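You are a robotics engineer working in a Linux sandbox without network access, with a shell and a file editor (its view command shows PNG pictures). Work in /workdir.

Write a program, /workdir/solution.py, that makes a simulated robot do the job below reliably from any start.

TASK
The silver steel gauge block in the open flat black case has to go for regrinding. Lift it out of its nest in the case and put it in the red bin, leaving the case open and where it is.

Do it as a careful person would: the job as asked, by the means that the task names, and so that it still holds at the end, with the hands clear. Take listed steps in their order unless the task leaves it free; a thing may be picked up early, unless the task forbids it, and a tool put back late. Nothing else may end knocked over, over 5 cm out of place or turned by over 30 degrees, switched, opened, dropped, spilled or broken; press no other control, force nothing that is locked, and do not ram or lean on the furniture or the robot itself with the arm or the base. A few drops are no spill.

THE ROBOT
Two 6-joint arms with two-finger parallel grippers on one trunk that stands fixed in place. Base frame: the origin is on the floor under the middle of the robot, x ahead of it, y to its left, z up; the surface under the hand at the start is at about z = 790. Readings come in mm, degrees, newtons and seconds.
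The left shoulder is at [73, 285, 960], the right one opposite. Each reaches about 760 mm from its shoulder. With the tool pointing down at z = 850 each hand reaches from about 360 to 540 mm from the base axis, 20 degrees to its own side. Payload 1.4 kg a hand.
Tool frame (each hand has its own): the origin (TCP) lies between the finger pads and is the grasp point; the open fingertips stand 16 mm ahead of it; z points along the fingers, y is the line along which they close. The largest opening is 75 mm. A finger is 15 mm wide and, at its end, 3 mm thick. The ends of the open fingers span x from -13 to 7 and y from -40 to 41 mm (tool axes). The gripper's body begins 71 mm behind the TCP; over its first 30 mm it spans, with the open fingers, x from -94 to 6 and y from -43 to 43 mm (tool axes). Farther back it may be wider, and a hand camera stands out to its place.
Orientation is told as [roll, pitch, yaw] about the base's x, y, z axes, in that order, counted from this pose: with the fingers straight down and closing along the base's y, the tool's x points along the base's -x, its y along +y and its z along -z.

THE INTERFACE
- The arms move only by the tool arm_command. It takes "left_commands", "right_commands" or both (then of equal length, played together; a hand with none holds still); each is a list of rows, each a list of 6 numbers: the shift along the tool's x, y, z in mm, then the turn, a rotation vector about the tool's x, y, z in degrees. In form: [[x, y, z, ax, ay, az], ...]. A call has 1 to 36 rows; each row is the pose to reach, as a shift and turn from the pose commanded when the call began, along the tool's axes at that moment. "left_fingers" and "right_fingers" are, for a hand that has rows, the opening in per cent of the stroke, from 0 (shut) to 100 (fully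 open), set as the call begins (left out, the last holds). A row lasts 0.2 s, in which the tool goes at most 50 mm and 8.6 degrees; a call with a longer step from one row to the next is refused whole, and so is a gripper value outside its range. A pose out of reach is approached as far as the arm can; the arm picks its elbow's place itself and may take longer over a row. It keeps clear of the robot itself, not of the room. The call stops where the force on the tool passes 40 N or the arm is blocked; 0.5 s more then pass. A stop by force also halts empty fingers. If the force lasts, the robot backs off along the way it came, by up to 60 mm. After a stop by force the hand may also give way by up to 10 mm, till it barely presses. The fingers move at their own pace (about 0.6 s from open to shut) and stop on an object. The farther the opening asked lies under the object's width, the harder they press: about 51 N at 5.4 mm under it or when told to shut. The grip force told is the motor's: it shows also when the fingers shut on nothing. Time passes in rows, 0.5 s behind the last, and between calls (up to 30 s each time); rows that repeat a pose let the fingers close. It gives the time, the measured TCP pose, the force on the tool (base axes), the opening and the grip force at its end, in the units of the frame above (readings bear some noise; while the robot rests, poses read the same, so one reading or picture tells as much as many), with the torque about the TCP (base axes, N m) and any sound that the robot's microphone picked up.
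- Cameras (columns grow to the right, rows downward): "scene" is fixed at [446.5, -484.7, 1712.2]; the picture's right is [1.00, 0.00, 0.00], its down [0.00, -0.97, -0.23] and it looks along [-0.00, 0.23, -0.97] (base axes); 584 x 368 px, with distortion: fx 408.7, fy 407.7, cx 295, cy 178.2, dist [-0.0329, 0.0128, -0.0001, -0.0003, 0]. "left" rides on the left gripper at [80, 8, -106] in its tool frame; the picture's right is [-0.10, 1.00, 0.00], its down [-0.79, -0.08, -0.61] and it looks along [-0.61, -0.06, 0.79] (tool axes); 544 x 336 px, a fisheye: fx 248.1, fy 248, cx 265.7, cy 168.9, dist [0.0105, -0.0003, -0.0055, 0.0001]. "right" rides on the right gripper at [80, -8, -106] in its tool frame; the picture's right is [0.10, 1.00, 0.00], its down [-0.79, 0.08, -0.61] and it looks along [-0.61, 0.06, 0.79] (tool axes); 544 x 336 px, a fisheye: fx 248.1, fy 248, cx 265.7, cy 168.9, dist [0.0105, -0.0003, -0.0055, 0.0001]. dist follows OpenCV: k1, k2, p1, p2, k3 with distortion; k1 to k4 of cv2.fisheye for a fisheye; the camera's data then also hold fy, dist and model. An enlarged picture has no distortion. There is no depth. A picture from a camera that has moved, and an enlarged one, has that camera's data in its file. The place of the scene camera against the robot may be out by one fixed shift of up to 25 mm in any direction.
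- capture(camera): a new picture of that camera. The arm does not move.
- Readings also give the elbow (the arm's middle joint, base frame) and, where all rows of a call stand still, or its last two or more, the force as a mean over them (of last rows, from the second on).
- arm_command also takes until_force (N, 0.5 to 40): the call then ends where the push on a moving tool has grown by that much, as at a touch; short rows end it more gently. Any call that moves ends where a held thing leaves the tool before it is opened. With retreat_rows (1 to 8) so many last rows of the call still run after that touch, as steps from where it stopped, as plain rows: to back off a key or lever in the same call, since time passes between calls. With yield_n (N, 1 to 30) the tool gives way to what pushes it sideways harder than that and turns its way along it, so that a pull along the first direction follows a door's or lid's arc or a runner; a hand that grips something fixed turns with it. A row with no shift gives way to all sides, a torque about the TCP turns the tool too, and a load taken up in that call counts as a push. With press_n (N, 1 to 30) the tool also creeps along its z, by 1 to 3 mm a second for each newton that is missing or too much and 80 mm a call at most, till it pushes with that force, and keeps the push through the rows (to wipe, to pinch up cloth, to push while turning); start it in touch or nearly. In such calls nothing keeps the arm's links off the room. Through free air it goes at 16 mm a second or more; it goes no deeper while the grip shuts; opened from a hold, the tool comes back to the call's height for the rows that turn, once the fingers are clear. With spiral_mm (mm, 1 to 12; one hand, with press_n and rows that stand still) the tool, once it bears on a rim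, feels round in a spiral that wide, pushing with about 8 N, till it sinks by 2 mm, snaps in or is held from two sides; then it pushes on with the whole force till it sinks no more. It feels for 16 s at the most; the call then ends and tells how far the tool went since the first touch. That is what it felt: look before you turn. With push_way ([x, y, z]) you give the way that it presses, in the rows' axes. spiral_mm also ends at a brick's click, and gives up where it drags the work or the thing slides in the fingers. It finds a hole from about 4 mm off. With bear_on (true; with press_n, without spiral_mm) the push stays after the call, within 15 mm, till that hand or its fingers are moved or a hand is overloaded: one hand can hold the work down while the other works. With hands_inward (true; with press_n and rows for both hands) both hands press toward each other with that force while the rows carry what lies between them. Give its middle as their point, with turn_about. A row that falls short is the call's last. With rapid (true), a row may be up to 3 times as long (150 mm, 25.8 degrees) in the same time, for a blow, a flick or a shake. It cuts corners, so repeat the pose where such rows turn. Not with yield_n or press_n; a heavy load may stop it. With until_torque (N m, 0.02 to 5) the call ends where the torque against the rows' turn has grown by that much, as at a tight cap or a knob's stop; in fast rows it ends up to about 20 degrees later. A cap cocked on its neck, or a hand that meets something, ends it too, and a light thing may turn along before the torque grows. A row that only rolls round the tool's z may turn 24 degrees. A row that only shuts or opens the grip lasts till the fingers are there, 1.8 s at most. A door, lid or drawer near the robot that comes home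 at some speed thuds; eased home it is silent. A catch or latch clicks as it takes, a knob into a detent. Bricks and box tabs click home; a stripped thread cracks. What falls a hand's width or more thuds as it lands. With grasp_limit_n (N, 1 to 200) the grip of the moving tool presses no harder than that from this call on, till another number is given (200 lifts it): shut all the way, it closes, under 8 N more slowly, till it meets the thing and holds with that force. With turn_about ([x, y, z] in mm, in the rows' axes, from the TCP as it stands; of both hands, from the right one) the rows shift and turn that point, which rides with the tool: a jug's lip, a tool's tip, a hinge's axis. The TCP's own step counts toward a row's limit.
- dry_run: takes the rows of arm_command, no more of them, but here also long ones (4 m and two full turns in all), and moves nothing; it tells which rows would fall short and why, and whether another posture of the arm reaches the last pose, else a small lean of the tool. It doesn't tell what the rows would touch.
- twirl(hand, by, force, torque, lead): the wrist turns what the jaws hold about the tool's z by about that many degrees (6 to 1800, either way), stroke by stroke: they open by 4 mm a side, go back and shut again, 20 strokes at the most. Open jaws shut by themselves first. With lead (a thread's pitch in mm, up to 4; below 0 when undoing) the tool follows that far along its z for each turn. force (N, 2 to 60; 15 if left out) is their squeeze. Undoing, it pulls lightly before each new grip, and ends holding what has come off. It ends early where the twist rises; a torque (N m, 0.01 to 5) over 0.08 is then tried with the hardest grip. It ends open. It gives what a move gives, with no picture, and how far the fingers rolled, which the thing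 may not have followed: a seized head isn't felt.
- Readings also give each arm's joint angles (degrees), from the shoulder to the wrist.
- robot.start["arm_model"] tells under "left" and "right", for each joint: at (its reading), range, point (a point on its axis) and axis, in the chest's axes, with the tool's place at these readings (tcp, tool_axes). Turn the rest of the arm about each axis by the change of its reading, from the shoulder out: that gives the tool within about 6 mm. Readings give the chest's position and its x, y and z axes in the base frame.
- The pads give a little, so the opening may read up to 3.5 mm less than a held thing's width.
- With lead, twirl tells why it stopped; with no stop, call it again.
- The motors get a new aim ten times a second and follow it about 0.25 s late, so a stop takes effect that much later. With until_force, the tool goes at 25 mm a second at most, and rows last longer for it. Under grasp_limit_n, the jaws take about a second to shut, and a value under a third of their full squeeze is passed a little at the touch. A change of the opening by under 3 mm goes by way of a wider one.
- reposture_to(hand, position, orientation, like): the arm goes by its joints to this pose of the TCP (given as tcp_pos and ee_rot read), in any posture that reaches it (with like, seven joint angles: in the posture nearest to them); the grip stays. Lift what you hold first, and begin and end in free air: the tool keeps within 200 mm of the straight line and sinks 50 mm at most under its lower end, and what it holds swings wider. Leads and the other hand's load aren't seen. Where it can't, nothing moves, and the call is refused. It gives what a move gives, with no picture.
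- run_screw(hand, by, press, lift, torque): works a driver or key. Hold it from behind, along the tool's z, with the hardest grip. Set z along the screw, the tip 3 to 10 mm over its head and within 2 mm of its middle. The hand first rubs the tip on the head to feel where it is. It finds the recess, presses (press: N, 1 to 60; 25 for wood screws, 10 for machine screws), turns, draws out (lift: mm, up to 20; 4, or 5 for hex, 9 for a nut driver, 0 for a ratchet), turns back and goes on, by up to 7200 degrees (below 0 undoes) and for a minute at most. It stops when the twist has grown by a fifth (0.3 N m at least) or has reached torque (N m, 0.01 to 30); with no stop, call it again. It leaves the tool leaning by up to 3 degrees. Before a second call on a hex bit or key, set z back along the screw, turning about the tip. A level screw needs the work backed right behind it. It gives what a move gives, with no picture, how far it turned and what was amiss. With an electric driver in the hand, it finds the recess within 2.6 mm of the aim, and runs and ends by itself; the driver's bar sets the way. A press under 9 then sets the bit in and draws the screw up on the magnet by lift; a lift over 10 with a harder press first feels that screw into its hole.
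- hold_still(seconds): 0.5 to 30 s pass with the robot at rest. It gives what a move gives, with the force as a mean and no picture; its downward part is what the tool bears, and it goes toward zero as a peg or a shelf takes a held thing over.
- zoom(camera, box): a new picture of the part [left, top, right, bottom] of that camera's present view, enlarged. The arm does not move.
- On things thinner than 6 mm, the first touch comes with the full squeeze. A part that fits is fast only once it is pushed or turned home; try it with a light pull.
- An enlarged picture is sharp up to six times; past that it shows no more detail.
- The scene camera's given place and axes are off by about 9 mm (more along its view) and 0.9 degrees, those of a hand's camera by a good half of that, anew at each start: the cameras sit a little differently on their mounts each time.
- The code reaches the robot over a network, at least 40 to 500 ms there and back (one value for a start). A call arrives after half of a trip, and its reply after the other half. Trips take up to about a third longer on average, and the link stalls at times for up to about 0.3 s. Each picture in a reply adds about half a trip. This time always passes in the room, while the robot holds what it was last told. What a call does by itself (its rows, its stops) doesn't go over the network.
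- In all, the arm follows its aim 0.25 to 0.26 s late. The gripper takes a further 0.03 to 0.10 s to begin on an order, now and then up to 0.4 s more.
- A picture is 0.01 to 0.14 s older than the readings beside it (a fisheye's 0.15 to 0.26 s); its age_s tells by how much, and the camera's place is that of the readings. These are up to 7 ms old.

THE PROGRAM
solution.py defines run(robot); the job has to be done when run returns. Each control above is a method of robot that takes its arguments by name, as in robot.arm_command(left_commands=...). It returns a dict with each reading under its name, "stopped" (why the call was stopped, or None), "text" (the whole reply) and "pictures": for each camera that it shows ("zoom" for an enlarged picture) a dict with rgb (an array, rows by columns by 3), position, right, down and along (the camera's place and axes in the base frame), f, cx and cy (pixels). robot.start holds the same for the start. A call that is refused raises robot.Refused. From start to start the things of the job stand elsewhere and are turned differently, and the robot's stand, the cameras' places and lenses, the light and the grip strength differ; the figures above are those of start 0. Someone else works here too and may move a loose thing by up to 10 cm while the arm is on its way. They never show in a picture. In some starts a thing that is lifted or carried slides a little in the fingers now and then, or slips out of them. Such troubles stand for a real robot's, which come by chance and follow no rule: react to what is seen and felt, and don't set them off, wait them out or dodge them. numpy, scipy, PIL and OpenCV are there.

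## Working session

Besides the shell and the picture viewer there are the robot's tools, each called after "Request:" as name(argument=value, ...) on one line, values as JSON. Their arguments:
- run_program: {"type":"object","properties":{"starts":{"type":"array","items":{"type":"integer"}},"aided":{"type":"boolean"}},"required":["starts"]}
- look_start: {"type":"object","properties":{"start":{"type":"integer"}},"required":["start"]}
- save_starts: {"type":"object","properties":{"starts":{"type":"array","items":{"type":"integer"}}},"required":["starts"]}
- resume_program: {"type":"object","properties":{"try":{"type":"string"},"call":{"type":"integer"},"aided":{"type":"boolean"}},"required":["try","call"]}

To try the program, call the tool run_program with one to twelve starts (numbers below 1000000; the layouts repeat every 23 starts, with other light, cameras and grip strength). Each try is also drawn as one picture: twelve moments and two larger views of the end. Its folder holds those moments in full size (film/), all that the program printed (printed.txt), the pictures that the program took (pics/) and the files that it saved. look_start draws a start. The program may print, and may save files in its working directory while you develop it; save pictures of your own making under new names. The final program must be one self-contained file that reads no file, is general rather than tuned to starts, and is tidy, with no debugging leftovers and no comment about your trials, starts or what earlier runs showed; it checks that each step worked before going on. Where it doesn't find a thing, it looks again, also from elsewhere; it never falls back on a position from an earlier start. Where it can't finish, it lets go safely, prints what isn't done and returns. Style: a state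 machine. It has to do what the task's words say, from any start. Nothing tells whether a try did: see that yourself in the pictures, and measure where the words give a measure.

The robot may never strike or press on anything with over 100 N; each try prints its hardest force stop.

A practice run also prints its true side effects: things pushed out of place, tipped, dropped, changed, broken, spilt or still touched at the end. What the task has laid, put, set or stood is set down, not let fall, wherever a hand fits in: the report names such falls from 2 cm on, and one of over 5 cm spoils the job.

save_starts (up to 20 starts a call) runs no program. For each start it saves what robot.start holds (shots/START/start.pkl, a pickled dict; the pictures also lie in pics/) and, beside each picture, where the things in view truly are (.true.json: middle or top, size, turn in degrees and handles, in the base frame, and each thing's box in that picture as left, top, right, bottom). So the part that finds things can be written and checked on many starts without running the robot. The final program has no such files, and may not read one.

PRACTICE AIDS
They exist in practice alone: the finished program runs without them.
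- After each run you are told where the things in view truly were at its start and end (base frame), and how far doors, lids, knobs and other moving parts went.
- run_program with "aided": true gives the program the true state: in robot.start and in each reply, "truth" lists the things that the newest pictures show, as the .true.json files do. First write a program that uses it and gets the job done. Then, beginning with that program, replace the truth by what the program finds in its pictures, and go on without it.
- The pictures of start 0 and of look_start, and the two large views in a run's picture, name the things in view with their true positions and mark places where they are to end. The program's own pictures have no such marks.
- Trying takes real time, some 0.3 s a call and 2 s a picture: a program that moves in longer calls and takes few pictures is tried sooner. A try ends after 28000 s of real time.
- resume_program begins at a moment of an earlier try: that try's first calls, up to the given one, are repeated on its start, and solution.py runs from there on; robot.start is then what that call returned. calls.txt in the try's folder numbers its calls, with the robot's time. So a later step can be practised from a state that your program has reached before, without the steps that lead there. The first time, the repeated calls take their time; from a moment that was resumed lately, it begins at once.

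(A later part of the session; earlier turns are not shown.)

Request:
run_program(starts=[12,13,14,15,16,17], aided=true)

```text
start 12: the program ran to its end; ended at 110 s after 79 calls; force stops 0; side effects: none; picture: runs/019_start12/film.png
truly, at the start (base frame, mm): gauge block middle [550.0, -118.0, 798.0], turned -90.0 degrees; rework bin top [567.0, -323.0, 794.0], turned 136.0 degrees; rework bin middle [567.0, -323.0, 852.0], turned 136.0 degrees; gauge case middle [550.0, -80.0, 796.0], turned -90.0 degrees; gauge case lid middle [612.0, -80.0, 846.0], turned to 110.0 degrees (shut 0.0, open 110.0); bit case middle [647.0, -79.0, 813.0], turned -86.0 degrees; bit case lid middle [651.0, -79.0, 805.0], turned to -0.0 degrees (shut 0.0, open 110.0); fuse pack middle [687.0, -72.0, 799.0], turned -88.0 degrees
truly, at the end (base frame, mm): gauge block middle [610.0, -276.0, 798.0], turned -42.0 degrees; rework bin top [567.0, -323.0, 794.0], turned 136.0 degrees; rework bin middle [567.0, -323.0, 852.0], turned 136.0 degrees; gauge case middle [550.0, -79.0, 796.0], turned -90.0 degrees; gauge case lid middle [612.0, -79.0, 846.0], turned to 110.0 degrees (shut 0.0, open 110.0)
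truly, parts that move: gauge case lid turns from 0 (shut) to 110 (open) degrees: 110 at the start, 110 to 110 on the way, 110 at the end; bit case lid turns from 0 (shut) to 110 (open) degrees: -0 at the start, -0 to -0 on the way, -0 at the end
[ 553.5 -334.8  775.1] case [535.4 -88.6 774.9]
      block (30.0, 20.0, 9.0) True (array([518.5, -56.6, 790. ]), 0.7, 57, array([-0.2, -0.7,  0.5,  0. , -0.2,  6.4]))
      block (30.0, 20.0, 9.0) False (array([516.8, -58.3, 794.2]), 1.0, 82, array([-2. , -2.4,  4.8,  1.9,  0.7,  6.8]))
  48.0 s  plan
      grasp 6 9.0 38 [515. -58. 803.  13.  -9.  32.]
      release 8 17.5 [ 593. -273.  800.   15.   20.  -38.]
  48.0 s  approach
      case [ 0.  -8.9 -4.1 -0.7  1.   0.9]
      block (30.0, 20.0, 9.0) False (array([517.2, -65.4, 788.4]), 1.0, 82, array([ 0.5,  1.9, -1.8, -1.6, -1.6, -0.3]))
      scene bin [-0.  -0.2  1.1  0.  -0.   0.1]
      case [ 5.8 -1.5  0.  -0.4 -0.3 -0.4]
      block (30.0, 20.0, 9.0) False (array([523. , -66.9, 787.7]), 1.0, 82, array([-0.1, -0.3, -0.4,  0.5,  0.2,  0.2]))
      scene bin [ 0.  -0.1  0.3 -0.   0.   0. ]
      case [ 5.7  1.9  2.7  0.2  0.  -0.1]
      block (30.0, 20.0, 9.0) False (array([528.8, -65.1, 790. ]), 1.0, 82, array([ 0.1, -0.1, -0.6, -0. ,  0.1,  0. ]))
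      case [ 6.5  1.9  3.3  0.2 -0.2  0. ]
      block (30.0, 20.0, 9.0) False (array([535.2, -62.8, 792.7]), 1.0, 82, array([ 0. ,  0.5, -0.6, -0.1,  0.1, -0.1]))
  64.5 s  grip
      near [ 3.4 -0.2 -9. ]
      at [ 0.6 -0.6 -2.1 -0.2 -0.1 -0.2] [1.7, 1.5, 1.5]
      TRUTH gauge block ([533.0, -51.0, 798.0], -95.0, 0)
      TRUTH gauge case ([550.0, -79.0, 796.0], -90.0, 0)
      gap 18.9 20.0
  71.7 s  lift
      TRUTH gauge block ([537.0, -49.0, 822.0], -95.0, 1)
      risen [ 3.   2.2  1.3  0.3 -0.5  0.2]
  75.7 s  enter_bin
      bin [ 6.2 -7.5  0.1 -0.4  0.3  0.9] off [ 2.8  2.2 15.8 -0.3 -0.9 -0.3]
      bin [ 5.3 -1.7  0.2 -0.1 -0.5 -0. ] off [-0.9  1.8  6.3 -0.3 -0.4 -0.1]
      bin [ 3.5 -2.7  1.8  0.2  0.2  0.2] off [-2.1  1.   4.  -0.3 -0.1 -0.2]
  85.2 s  set_down
      TRUTH gauge block ([609.0, -277.0, 800.0], -44.0, 6)
      TRUTH gauge block ([609.0, -276.0, 800.0], -44.0, 7)
      at [-14.8   0.6  -5.    0.2   3.2  -0. ] [4.1, 0.1, 2.5]
      TRUTH gauge block ([609.0, -276.0, 801.0], -44.0, 7)
      TRUTH gauge block ([610.0, -276.0, 798.0], -42.0, 0)
  93.9 s  verify
      sight [ 622. -281.  777.] bin [ 557.5 -325.6  782.1] case None
      block (30.0, 20.0, 9.0) False (array([ 599.8, -278.2,  792.3]), 1.0, 82, array([-1.2, -0.4,  1.7,  0.4, -0.1,  7.4]))
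  99.4 s  check_case
      case [-20.4  -4.6 -15.1  -2.5   0.5   0.2]
 105.6 s  rest
 109.8 s  report
done: the gauge block lies in the red bin, and the case is open in its place

start 13: the program ran to its end; ended at 80 s after 59 calls; force stops 0; side effects: none; picture: runs/019_start13/film.png
truly, at the start (base frame, mm): gauge block middle [550.0, -118.0, 798.0], turned -90.0 degrees; rework bin top [462.0, -440.0, 794.0], turned 133.0 degrees; rework bin middle [462.0, -440.0, 852.0], turned 133.0 degrees; gauge case middle [550.0, -80.0, 796.0], turned -90.0 degrees; gauge case lid middle [612.0, -80.0, 846.0], turned to 110.0 degrees (shut 0.0, open 110.0)
truly, at the end (base frame, mm): gauge block middle [443.0, -464.0, 798.0], turned -56.0 degrees; rework bin top [462.0, -440.0, 794.0], turned 133.0 degrees; rework bin middle [462.0, -440.0, 852.0], turned 133.0 degrees; gauge case middle [550.0, -80.0, 796.0], turned -90.0 degrees; gauge case lid middle [612.0, -80.0, 846.0], turned to 110.0 degrees (shut 0.0, open 110.0)
truly, parts that move: gauge case lid turns from 0 (shut) to 110 (open) degrees: 110 at the start, 110 to 110 on the way, 110 at the end; bit case lid turns from 0 (shut) to 110 (open) degrees: -0 at the start, -0 to -0 on the way, -0 at the end
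se
      case (array([562.5, -73.4, 794.9]), array([ 0. , -3.4, -2.9]))
  12.9 s  view_block
      sight [563. -73. 795.] bin None case [562.8 -73.8 796. ]
      block (30.0, 20.0, 9.0) True (array([ 559.2, -110.7,  809.2]), 1.0, 82, array([ 0.4,  0.7,  0.5,  0. , -0.2, -0. ]))
  14.9 s  plan
      grasp 10 7.2 34 [ 555. -111.  817.   31.  -13.   21.]
      release 9 21.7 [ 454. -471.  819.   -1.  -10.  -64.]
  14.9 s  approach
      scene bin [ 0.1 -0.6 -1.   0.2 -0.  -0.3]
      case [-1.3  3.7  0.6  1.5 -0.4  0.2]
      block (30.0, 20.0, 9.0) True (array([ 557.5, -107.8,  809.5]), 1.0, 82, array([-0.4, -0.4,  0.8, -0. , -0.2, -0.4]))
      scene bin [-0.3  0.   0.1 -0.2 -0.   0.2]
      case [-2.7 -0.7  0.5 -0.  -0.1 -0.3]
      block (30.0, 20.0, 9.0) True (array([ 554.4, -108.5,  810.2]), 1.0, 82, array([-0.1, -0.1,  0.2, -0. , -0.2,  0.4]))
      case [-1.9  0.  -0.4 -0.2 -0.3 -0.3]
      block (30.0, 20.0, 9.0) True (array([ 552.1, -108.6,  809.5]), 1.0, 82, array([-0.2, -0.2, -0.4,  0.1,  0.2,  0.4]))
  29.1 s  grip
      near [-8.   1.6 -3.8]
      case [-0.9  0.3  0.7 -0.3  0.1 -0.2]
      block (30.0, 20.0, 9.0) True (array([ 551.4, -108.5,  810. ]), 1.0, 82, array([ 0.2, -0.2, -0.4,  0.1,  0. ,  0.1]))
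      near [-4.  -0.5 -0.6]
      at [-0.7  0.7 -1.7 -0.2  0.1 -0. ] [2.5, 0.9, 0.9]
      TRUTH gauge block ([550.0, -118.0, 799.0], -90.0, 0)
      gap 18.9 20.0
  40.5 s  lift
      TRUTH gauge block ([549.0, -119.0, 822.0], -90.0, 0)
      risen [ 1.6 -0.3  2.   0.2 -0.3 -0. ]
  44.6 s  enter_bin
      bin [ 1.4  7.9  2.7  0.9 -0.2 -0.2] off [ 5.8  0.2 16.8 -1.  -2.  -0.2]
      bin [-3.   2.7 -1.1  0.2  0.6 -0.1] off [-0.3  0.3  4.5 -0.2 -0.2  0. ]
      bin [-1.3  3.1 -1.3  0.4  0.2  0.2] off [ 1.3 -0.9  6.2 -0.3 -0.6  0.1]
  55.1 s  set_down
      TRUTH gauge block ([444.0, -465.0, 798.0], -57.0, 0)
      CALL 46 stopped in row 11 (right hand): the held thing left the tool; the commanded pose is now the measured one [] [451.0, -459.6, 821.6] 0.0
      at [ 0.3  1.6 -2.1  0.4  0.3  0. ] [-0.3, -0.5, -0.8]
      TRUTH gauge block ([443.0, -464.0, 798.0], -56.0, 0)
  64.4 s  verify
      sight [ 449. -462.  790.] bin [ 466.4 -456.3  791. ] case None
      block (30.0, 20.0, 9.0) False (array([ 448.6, -478.5,  802.4]), 1.0, 82, array([ 1. ,  0.8, -2.4, -0.6,  0.3,  8.4]))
  70.2 s  check_case
      case [10.7 13.4 23.   3.1 -1.8  1. ]
  75.8 s  rest
  79.8 s  report
done: the gauge block lies in the red bin, and the case is open in its place

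start 14: the program ran to its end; ended at 81 s after 64 calls; force stops 0; side effects: none; picture: runs/019_start14/film.png
truly, at the start (base frame, mm): gauge block middle [550.0, -168.0, 798.0], turned -90.0 degrees; rework bin top [509.0, -370.0, 794.0], turned 10.0 degrees; rework bin middle [509.0, -370.0, 852.0], turned 10.0 degrees; gauge case middle [550.0, -130.0, 796.0], turned -90.0 degrees; gauge case lid middle [612.0, -130.0, 846.0], turned to 110.0 degrees (shut 0.0, open 110.0)
truly, at the end (base frame, mm): gauge block middle [510.0, -371.0, 798.0], turned 10.0 degrees; rework bin top [509.0, -370.0, 794.0], turned 10.0 degrees; rework bin middle [509.0, -370.0, 852.0], turned 10.0 degrees; gauge case middle [550.0, -128.0, 796.0], turned -90.0 degrees; gauge case lid middle [612.0, -128.0, 846.0], turned to 110.0 degrees (shut 0.0, open 110.0); bit case middle [647.0, -129.0, 813.0], turned -86.0 degrees
truly, parts that move: gauge case lid turns from 0 (shut) to 110 (open) degrees: 110 at the start, 110 to 110 on the way, 110 at the end; bit case lid turns from 0 (shut) to 110 (open) degrees: -0 at the start, -0 to -0 on the way, -0 at the end
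block (30.0, 20.0, 9.0) False (array([ 558.2, -156.2,  807. ]), 1.0, 82, array([-1.5,  0.9,  2.3,  0.8, -1.5,  0.2]))
  12.1 s  plan
      grasp 10 7.1 34 [ 554. -157.  815.   31.   -7.   17.]
      release 6 23.3 [ 521. -377.  817.   -3.   16. -107.]
  12.1 s  approach
      scene bin [ 3.9 -1.3 -7.9 -0.1 -0.1 -0.2]
      case [-1.5 -2.2  2.3  1.2 -1.   1. ]
      block (30.0, 20.0, 9.0) False (array([ 556.2, -158.8,  808.9]), 1.0, 82, array([-0.9, -0.1,  0.5, -0.9,  1. , -0.5]))
      scene bin [ 1.7 -1.7 -4.3  0.1  0.1 -0.1]
      case [-2.3 -2.3 -0.1 -0.  -0.1 -0.2]
      block (30.0, 20.0, 9.0) False (array([ 554. , -161.2,  808.6]), 1.0, 82, array([ 0.2, -0.1, -0.2, -0.1,  0.1,  0.2]))
      case [-1.8 -2.   0.1 -0.1 -0.  -0.1]
      block (30.0, 20.0, 9.0) False (array([ 552. , -163.2,  808. ]), 1.0, 82, array([-0.2, -0.1, -0.7,  0. , -0.1,  0.1]))
  27.1 s  grip
      near [-7.8  4.4 -5.7]
      case [-0.4  1.4  0.3 -0.1 -0.2  0.1]
      block (30.0, 20.0, 9.0) False (array([ 551.5, -162. ,  808.2]), 1.0, 82, array([-0. , -0.1, -0.2,  0.1,  0.2,  0.2]))
      near [-4.6 -1.7 -3.1]
      case [-0.8  1.3  0.4 -0.2 -0.  -0.2]
      block (30.0, 20.0, 9.0) False (array([ 551. , -160.8,  808.5]), 1.0, 82, array([ 0.3, -0.2, -0.3,  0.3, -0. ,  0.3]))
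      near [-3.7 -1.4 -1.4]
      at [-1.9 -0.1 -1.6 -0.1  0.4 -0. ] [2.1, 1.1, 0.9]
      TRUTH gauge block ([550.0, -165.0, 798.0], -91.0, 0)
      TRUTH gauge case ([550.0, -128.0, 796.0], -90.0, 0)
      gap 18.8 20.0
  39.5 s  lift
      TRUTH gauge block ([548.0, -166.0, 822.0], -91.0, 0)
      risen [ 1.2 -0.3  1.9  0.  -0.5 -0. ]
  43.6 s  enter_bin
      bin [-4.5  0.2 -0.2  0.7  0.5  0.1] off [ 4.9 -0.8 17.2 -0.6 -1.8 -0.4]
      bin [-3.5  0.6  0.4  0.2  0.5 -0.7] off [ 0.1 -0.5  2.6 -0.5 -0.1  0.1]
      bin [-2.3 -2.1 -1.4 -0.6  0.3  1.2] off [ 0.9  0.1  5.7 -0.6 -0.5  0.3]
  54.6 s  set_down
      TRUTH gauge block ([510.0, -372.0, 802.0], 9.0, 13)
      TRUTH gauge block ([511.0, -372.0, 802.0], 9.0, 13)
      at [ 1.1 -0.8 -1.  -0.3 -0.5  0.2] [0.9, 0.5, 1.6]
      TRUTH gauge block ([510.0, -371.0, 798.0], 10.0, 0)
  64.5 s  verify
      sight [ 510. -376.  790.] bin [ 523.3 -367.   789. ] case None
      block (30.0, 20.0, 9.0) False (array([ 526.7, -367.5,  800.2]), 1.0, 82, array([ 0.2,  0.6, -2. ,  0.1, -0.3, -6.3]))
  70.8 s  check_case
      case [ 2.7 12.6 -5.7  0.2  2.6 -0.5]
  77.3 s  rest
  81.0 s  report
done: the gauge block lies in the red bin, and the case is open in its place

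start 15: the program ran to its end; ended at 79 s after 57 calls; force stops 0; side effects: none; picture: runs/019_start15/film.png
truly, at the start (base frame, mm): gauge block middle [600.0, -118.0, 798.0], turned -90.0 degrees; rework bin top [544.0, -383.0, 794.0], turned -153.0 degrees; rework bin middle [544.0, -383.0, 852.0], turned -153.0 degrees; gauge case middle [600.0, -80.0, 796.0], turned -90.0 degrees; gauge case lid middle [662.0, -80.0, 846.0], turned to 110.0 degrees (shut 0.0, open 110.0); bit case middle [697.0, -79.0, 813.0], turned -86.0 degrees
truly, at the end (base frame, mm): gauge block middle [543.0, -369.0, 798.0], turned -153.0 degrees; rework bin top [544.0, -383.0, 794.0], turned -153.0 degrees; rework bin middle [544.0, -383.0, 852.0], turned -153.0 degrees; gauge case middle [600.0, -80.0, 796.0], turned -90.0 degrees
truly, parts that move: gauge case lid turns from 0 (shut) to 110 (open) degrees: 110 at the start, 110 to 110 on the way, 110 at the end; bit case lid turns from 0 (shut) to 110 (open) degrees: -0 at the start, -0 to -0 on the way, -0 at the end
0.1, -0.1, -0.2]))
   7.1 s  view_bin
      bin [ 546.1 -392.8  790.5] [  -1.5   -2.3 -154.5] True
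  10.0 s  view_case
      case (array([608.2, -75.3, 790.3]), array([ 1.1, -4.2, -0.9]))
  14.3 s  view_block
      sight [608. -75. 790.] bin [ 552.9 -386.1  781.7] case [607.5 -75.  791.4]
      block (30.0, 20.0, 9.0) True (array([ 605.7, -112.1,  804. ]), 1.0, 82, array([1.3, 1.3, 0. , 0.1, 0.2, 0.2]))
  16.6 s  plan
      grasp 10 7.1 34 [ 601. -112.  812.   34.  -11.   17.]
      release 5 23.1 [ 541. -378.  816.   11.  -15.   53.]
  16.6 s  approach
      scene bin [ 0.2  0.3 -0.9  0.3  0.1 -0.2]
      case [-1.2  2.2  1.7  0.5  2.5  0.3]
      block (30.0, 20.0, 9.0) True (array([ 603.6, -110.4,  806.5]), 0.8, 66, array([-1.6, -0.4,  1.1,  0. , -0. , -0.4]))
      scene bin [-0.2  0.2  0.5  0.   0.1  0.2]
      case [-0.4 -2.3 -1.  -0.1 -0.1 -0.4]
      block (30.0, 20.0, 9.0) True (array([ 602.6, -112.8,  806. ]), 0.8, 66, array([-0.2, -0.1,  0.4,  0. , -0. ,  0.2]))
      case [-1.1  0.   0.1  0.1  0.  -0.1]
      block (30.0, 20.0, 9.0) True (array([ 600.9, -112.9,  806.1]), 0.8, 66, array([-0.6, -0.1,  0.1, -0. , -0.1,  0.2]))
  33.0 s  grip
      near [-7.   2.8 -6.9]
      case [-0.3  0.1  0.6 -0.6 -0.3 -0.5]
      block (30.0, 20.0, 9.0) True (array([ 600.6, -112.9,  806.4]), 1.0, 82, array([ 0.5, -0.3, -0.7,  0. , -0.3,  0.3]))
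      near [-6.7 -0.5 -4.6]
      at [-0.9  0.5 -1.4 -0.4 -0.  -0.2] [-2.8, -1.4, -0.2]
      TRUTH gauge block ([600.0, -118.0, 799.0], -90.0, 0)
      gap 18.7 20.0
  40.7 s  lift
      TRUTH gauge block ([599.0, -119.0, 819.0], -90.0, 0)
      risen [ 0.4 -0.  -0.9  0.3  0.1  0.2]
  44.8 s  enter_bin
      bin [ 2.   5.4  0.5  0.4 -1.6 -0.5] off [ 6.8  2.  16.5 -0.1 -2.   0.5]
      bin [-0.7  0.4  0.4 -0.   0.2  0.1] off [-1.8  1.4 -7.  -0.2  1.   0.5]
      bin [ 0.   0.2 -1.1  0.1  0.3  0.1] off [ 1.5  2.   5.9 -0.3 -0.7  0.3]
  52.8 s  set_down
      TRUTH gauge block ([542.0, -368.0, 802.0], -153.0, 15)
      at [-1.9 -1.2 -1.4 -0.5  0.3 -0. ] [-2.3, -0.7, -0.3]
      TRUTH gauge block ([543.0, -369.0, 798.0], -153.0, 0)
  63.3 s  verify
      sight [ 545. -373.  790.] bin [ 545.3 -384.9  791.5] case [610.1 -81.5 785.9]
      block (30.0, 20.0, 9.0) False (array([ 545.8, -370. ,  804. ]), 1.0, 82, array([ 0.3, -0.4,  0. , -0.1,  0.2,  7.5]))
  69.4 s  check_case
      case [-3.5  6.8  5.5  2.3 -1.7  0.6]
  74.3 s  rest
  78.4 s  report
done: the gauge block lies in the red bin, and the case is open in its place

start 16: the program ran to its end; ended at 63 s after 54 calls; force stops 0; side effects: none; picture: runs/019_start16/film.png
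truly, at the start (base frame, mm): gauge block middle [600.0, -168.0, 798.0], turned -90.0 degrees; rework bin top [511.0, -361.0, 794.0], turned -104.0 degrees; rework bin middle [511.0, -361.0, 852.0], turned -104.0 degrees; gauge case middle [600.0, -130.0, 796.0], turned -90.0 degrees; gauge case lid middle [662.0, -130.0, 846.0], turned to 110.0 degrees (shut 0.0, open 110.0)
truly, at the end (base frame, mm): gauge block middle [504.0, -360.0, 798.0], turned -104.0 degrees; rework bin top [511.0, -361.0, 794.0], turned -104.0 degrees; rework bin middle [511.0, -361.0, 852.0], turned -104.0 degrees; gauge case middle [600.0, -130.0, 796.0], turned -90.0 degrees; gauge case lid middle [662.0, -130.0, 846.0], turned to 110.0 degrees (shut 0.0, open 110.0)
truly, parts that move: gauge case lid turns from 0 (shut) to 110 (open) degrees: 110 at the start, 110 to 110 on the way, 110 at the end; bit case lid turns from 0 (shut) to 110 (open) degrees: -0 at the start, -0 to -0 on the way, -0 at the end
.6 s  survey
      survey [ 531. -366.  790.] [array([ 680., -145.,  790.]), array([ 360., -625.,  790.])]
   2.6 s  calibrate
      fingers (1.0, 114, array([-0.8, -1.8,  8.3, -0.1, -0.1,  0.1]))
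   7.0 s  view_bin
      bin [ 498.7 -367.1  781.5] [  -3.8    2.  -106. ] True
   9.1 s  view_case
      case (array([ 595. , -136.8,  779.9]), array([-1.8,  1.8, -1.6]))
  12.2 s  view_block
      sight [ 595. -137.  780.] bin [ 498.9 -365.9  791.2] case [ 595.  -137.3  780.1]
      block (30.0, 20.0, 9.0) True (array([ 593.5, -174. ,  795.2]), 1.0, 82, array([ 0.2,  0.3,  0.9,  0. , -0.2,  0. ]))
  13.9 s  plan
      grasp 10 7.0 34 [ 590. -174.  804.   28.   -9.   12.]
      release 3 22.8 [ 496. -365.  807.   14.   -2.    6.]
  13.9 s  approach
      scene bin [ 1.6  7.6 11.5 -0.1 -0.1  1.2]
      case [ 5.3  3.1  2.3  1.1  0.6 -0.1]
      block (30.0, 20.0, 9.0) True (array([ 597.9, -171.2,  797.5]), 0.99, 81, array([-0.9, -0.1,  0.6, -0. , -0.2, -0.4]))
      scene bin [ 0.1  0.2  0.5 -0.1 -0.1  0.1]
      case [ 0.9  1.6  0.7 -0.1 -0.2 -0.2]
      block (30.0, 20.0, 9.0) True (array([ 598.8, -169.9,  798.2]), 1.0, 82, array([ 0.2, -0.2, -0. , -0. , -0.2,  0.3]))
      case [ 1.2  0.9 -0.6 -0.2 -0.3 -0.3]
      block (30.0, 20.0, 9.0) True (array([ 599.9, -169.1,  797.9]), 1.0, 82, array([ 0.2, -0.1,  0.2,  0.1,  0.1,  0.3]))
  27.3 s  grip
      near [-3.3  1.  -7.5]
      at [-0.8 -0.9 -1.8  0.1 -0.2 -0.2] [0.4, 0.5, 0.0]
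      gap 18.7 20.0
  32.3 s  lift
      TRUTH gauge block ([600.0, -168.0, 823.0], -90.0, 0)
      risen [ 0.7  0.2  2.7  0.  -0.2  0.2]
  36.1 s  enter_bin
      bin [ 6.1  5.1  4.7  0.5 -1.1 -0.3] off [ 7.1 -0.3  9.4 -0.7 -1.5 -0.2]
      bin [-0.9  1.8 -0.3  0.3  0.3 -0.4] off [-1.2 -0.1 -4.9 -0.2  1.   0.4]
      bin [-0.5  0.  -0.5 -0.   0.1 -0.4] off [-0.2 -1.6  3.2 -0.4 -0.2  0.4]
  42.2 s  set_down
      TRUTH gauge block ([502.0, -360.0, 802.0], -105.0, 14)
      TRUTH gauge block ([503.0, -360.0, 802.0], -105.0, 14)
      at [-1.2 -1.  -2.  -0.1  0.4 -0. ] [0.3, -0.9, 1.2]
      TRUTH gauge block ([504.0, -360.0, 798.0], -104.0, 0)
  51.5 s  verify
      sight [ 502. -358.  786.] bin [ 500.2 -362.4  786.1] case [ 597.6 -132.   775.4]
      block (30.0, 20.0, 9.0) False (array([ 495.6, -360.1,  796.4]), 1.0, 82, array([ 0.3, -0.6, -2.9, -0.8, -1.6, -5.7]))
  54.9 s  check_case
      case [-3.2 -7.4  5.6 -0.1 -0.5  0.3]
  59.0 s  rest
  62.6 s  report
done: the gauge block lies in the red bin, and the case is open in its place

start 17: the program ran to its end; ended at 126 s after 103 calls; force stops 0; side effects: none; picture: runs/019_start17/film.png
truly, at the start (base frame, mm): gauge block middle [550.0, -118.0, 798.0], turned -90.0 degrees; rework bin top [485.0, -335.0, 794.0], turned 67.0 degrees; rework bin middle [485.0, -335.0, 852.0], turned 67.0 degrees; gauge case middle [550.0, -80.0, 796.0], turned -90.0 degrees; gauge case lid middle [612.0, -80.0, 846.0], turned to 110.0 degrees (shut 0.0, open 110.0); bit case middle [647.0, -79.0, 813.0], turned -86.0 degrees; bit case lid middle [651.0, -79.0, 805.0], turned to -0.0 degrees (shut 0.0, open 110.0)
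truly, at the end (base frame, mm): gauge block middle [555.0, -360.0, 798.0], turned -114.0 degrees; rework bin top [485.0, -335.0, 794.0], turned 67.0 degrees; rework bin middle [485.0, -335.0, 852.0], turned 67.0 degrees; gauge case middle [554.0, -79.0, 796.0], turned -92.0 degrees; gauge case lid middle [616.0, -81.0, 846.0], turned to 110.0 degrees (shut 0.0, open 110.0)
truly, parts that move: gauge case lid turns from 0 (shut) to 110 (open) degrees: 110 at the start, 110 to 110 on the way, 110 at the end; bit case lid turns from 0 (shut) to 110 (open) degrees: -0 at the start, -0 to -0 on the way, -0 at the end
ck (30.0, 20.0, 9.0) False (array([540.3, -48.3, 800.3]), 1.0, 82, array([-3.1, -1.7,  3.8,  1. , -0.2, -0.6]))
  60.6 s  plan
      grasp 7 9.0 38 [536. -48. 809.  25. -18.  38.]
      release 5 18.0 [ 540. -355.  804.   29.   -8.   16.]
  60.6 s  approach
      scene bin [-0.2 -0.2  0.5 -0.   0.1  0.1]
      case [4.8 1.3 1.6 0.9 0.1 0.4]
      block (30.0, 20.0, 9.0) False (array([545.5, -46.8, 799.8]), 1.0, 82, array([ 0.6,  0.4, -2.5, -1.2, -0.8, -0. ]))
      scene bin [ 0.   0.2 -0.3  0.  -0.  -0.1]
      case [ 0.8 -1.7 -0.5 -0.2 -0.2  0.1]
      block (30.0, 20.0, 9.0) False (array([545.8, -48.5, 799.7]), 0.95, 78, array([-0.4, -0. ,  0.5, -0.3,  0.5, -0.5]))
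      case [ 1.8 -1.7  0.2 -0.1  0.  -0.2]
      block (30.0, 20.0, 9.0) False (array([548.2, -50.7, 801.2]), 0.63, 52, array([ 0.5, -0.5,  1.3, -3.7, -8.2, -2.5]))
  76.9 s  grip
      near [-4.7 -2.1 -2.3]
      case [-0.   0.7  0.1  0.  -0.5  0.1]
      block (30.0, 20.0, 9.0) False (array([550.8, -50.3, 799.7]), 0.67, 55, array([ 2.8, -0.2, -1.7, -0.6, -1.7,  0.2]))
      near [-4.4 -1.7 -3.2]
      case [-0.2 -0.2  0.4  0.   0.4 -0.1]
      block (30.0, 20.0, 9.0) False (array([549.5, -50.2, 801.1]), 0.63, 52, array([-1.3,  0.2,  1. ,  0.8, -0.4,  1.3]))
      near [-4.8  1.  -0.1]
      TRUTH gauge block ([553.0, -49.0, 798.0], -105.0, 0)
      TRUTH gauge case ([554.0, -79.0, 796.0], -92.0, 0)
      at [-2.  -0.9  0.6 -0.7 -0.   0.2] [1.0, 0.6, -0.2]
      gap 18.6 20.0
  89.4 s  lift
      TRUTH gauge block ([549.0, -50.0, 822.0], -105.0, 0)
      risen [ 2.3 -0.9  0.2  0.5  0.1 -0.1]
  93.6 s  enter_bin
      bin [ 3.  -1.7  1.7  0.5 -1.4  0.7] off [ 3.2  1.1 15.2 -0.5 -1.8 -0.1]
      bin [ 0.5 -0.9  0.3  0.3  0.  -0. ] off [-1.7  1.5 -5.2 -0.2  0.9 -0.3]
      bin [ 1.1  0.2 -0.2  0.1  0.2 -0.9] off [ 0.8  0.6  4.8 -0.2 -0.2 -0.2]
 101.6 s  set_down
      TRUTH gauge block ([553.0, -360.0, 801.0], -114.0, 10)
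      TRUTH gauge block ([554.0, -360.0, 801.0], -114.0, 10)
      at [-6.9  1.5 -4.8  0.   2.  -0. ] [3.6, -0.4, 0.4]
      TRUTH gauge block ([555.0, -360.0, 798.0], -114.0, 0)
 112.3 s  verify
      sight [ 555. -361.  785.] bin [ 480.4 -327.9  788. ] case [555.8 -70.4 794.6]
      block (30.0, 20.0, 9.0) False (array([ 553.1, -354.1,  795.8]), 1.0, 82, array([ 0.8,  0.4, -3.2, -0.3, -0.3,  5.4]))
 116.2 s  check_case
      case [ -8.5  -3.7 -11.3   0.2   0.7   0.3]
 121.4 s  rest
 125.3 s  report
done: the gauge block lies in the red bin, and the case is open in its place
```

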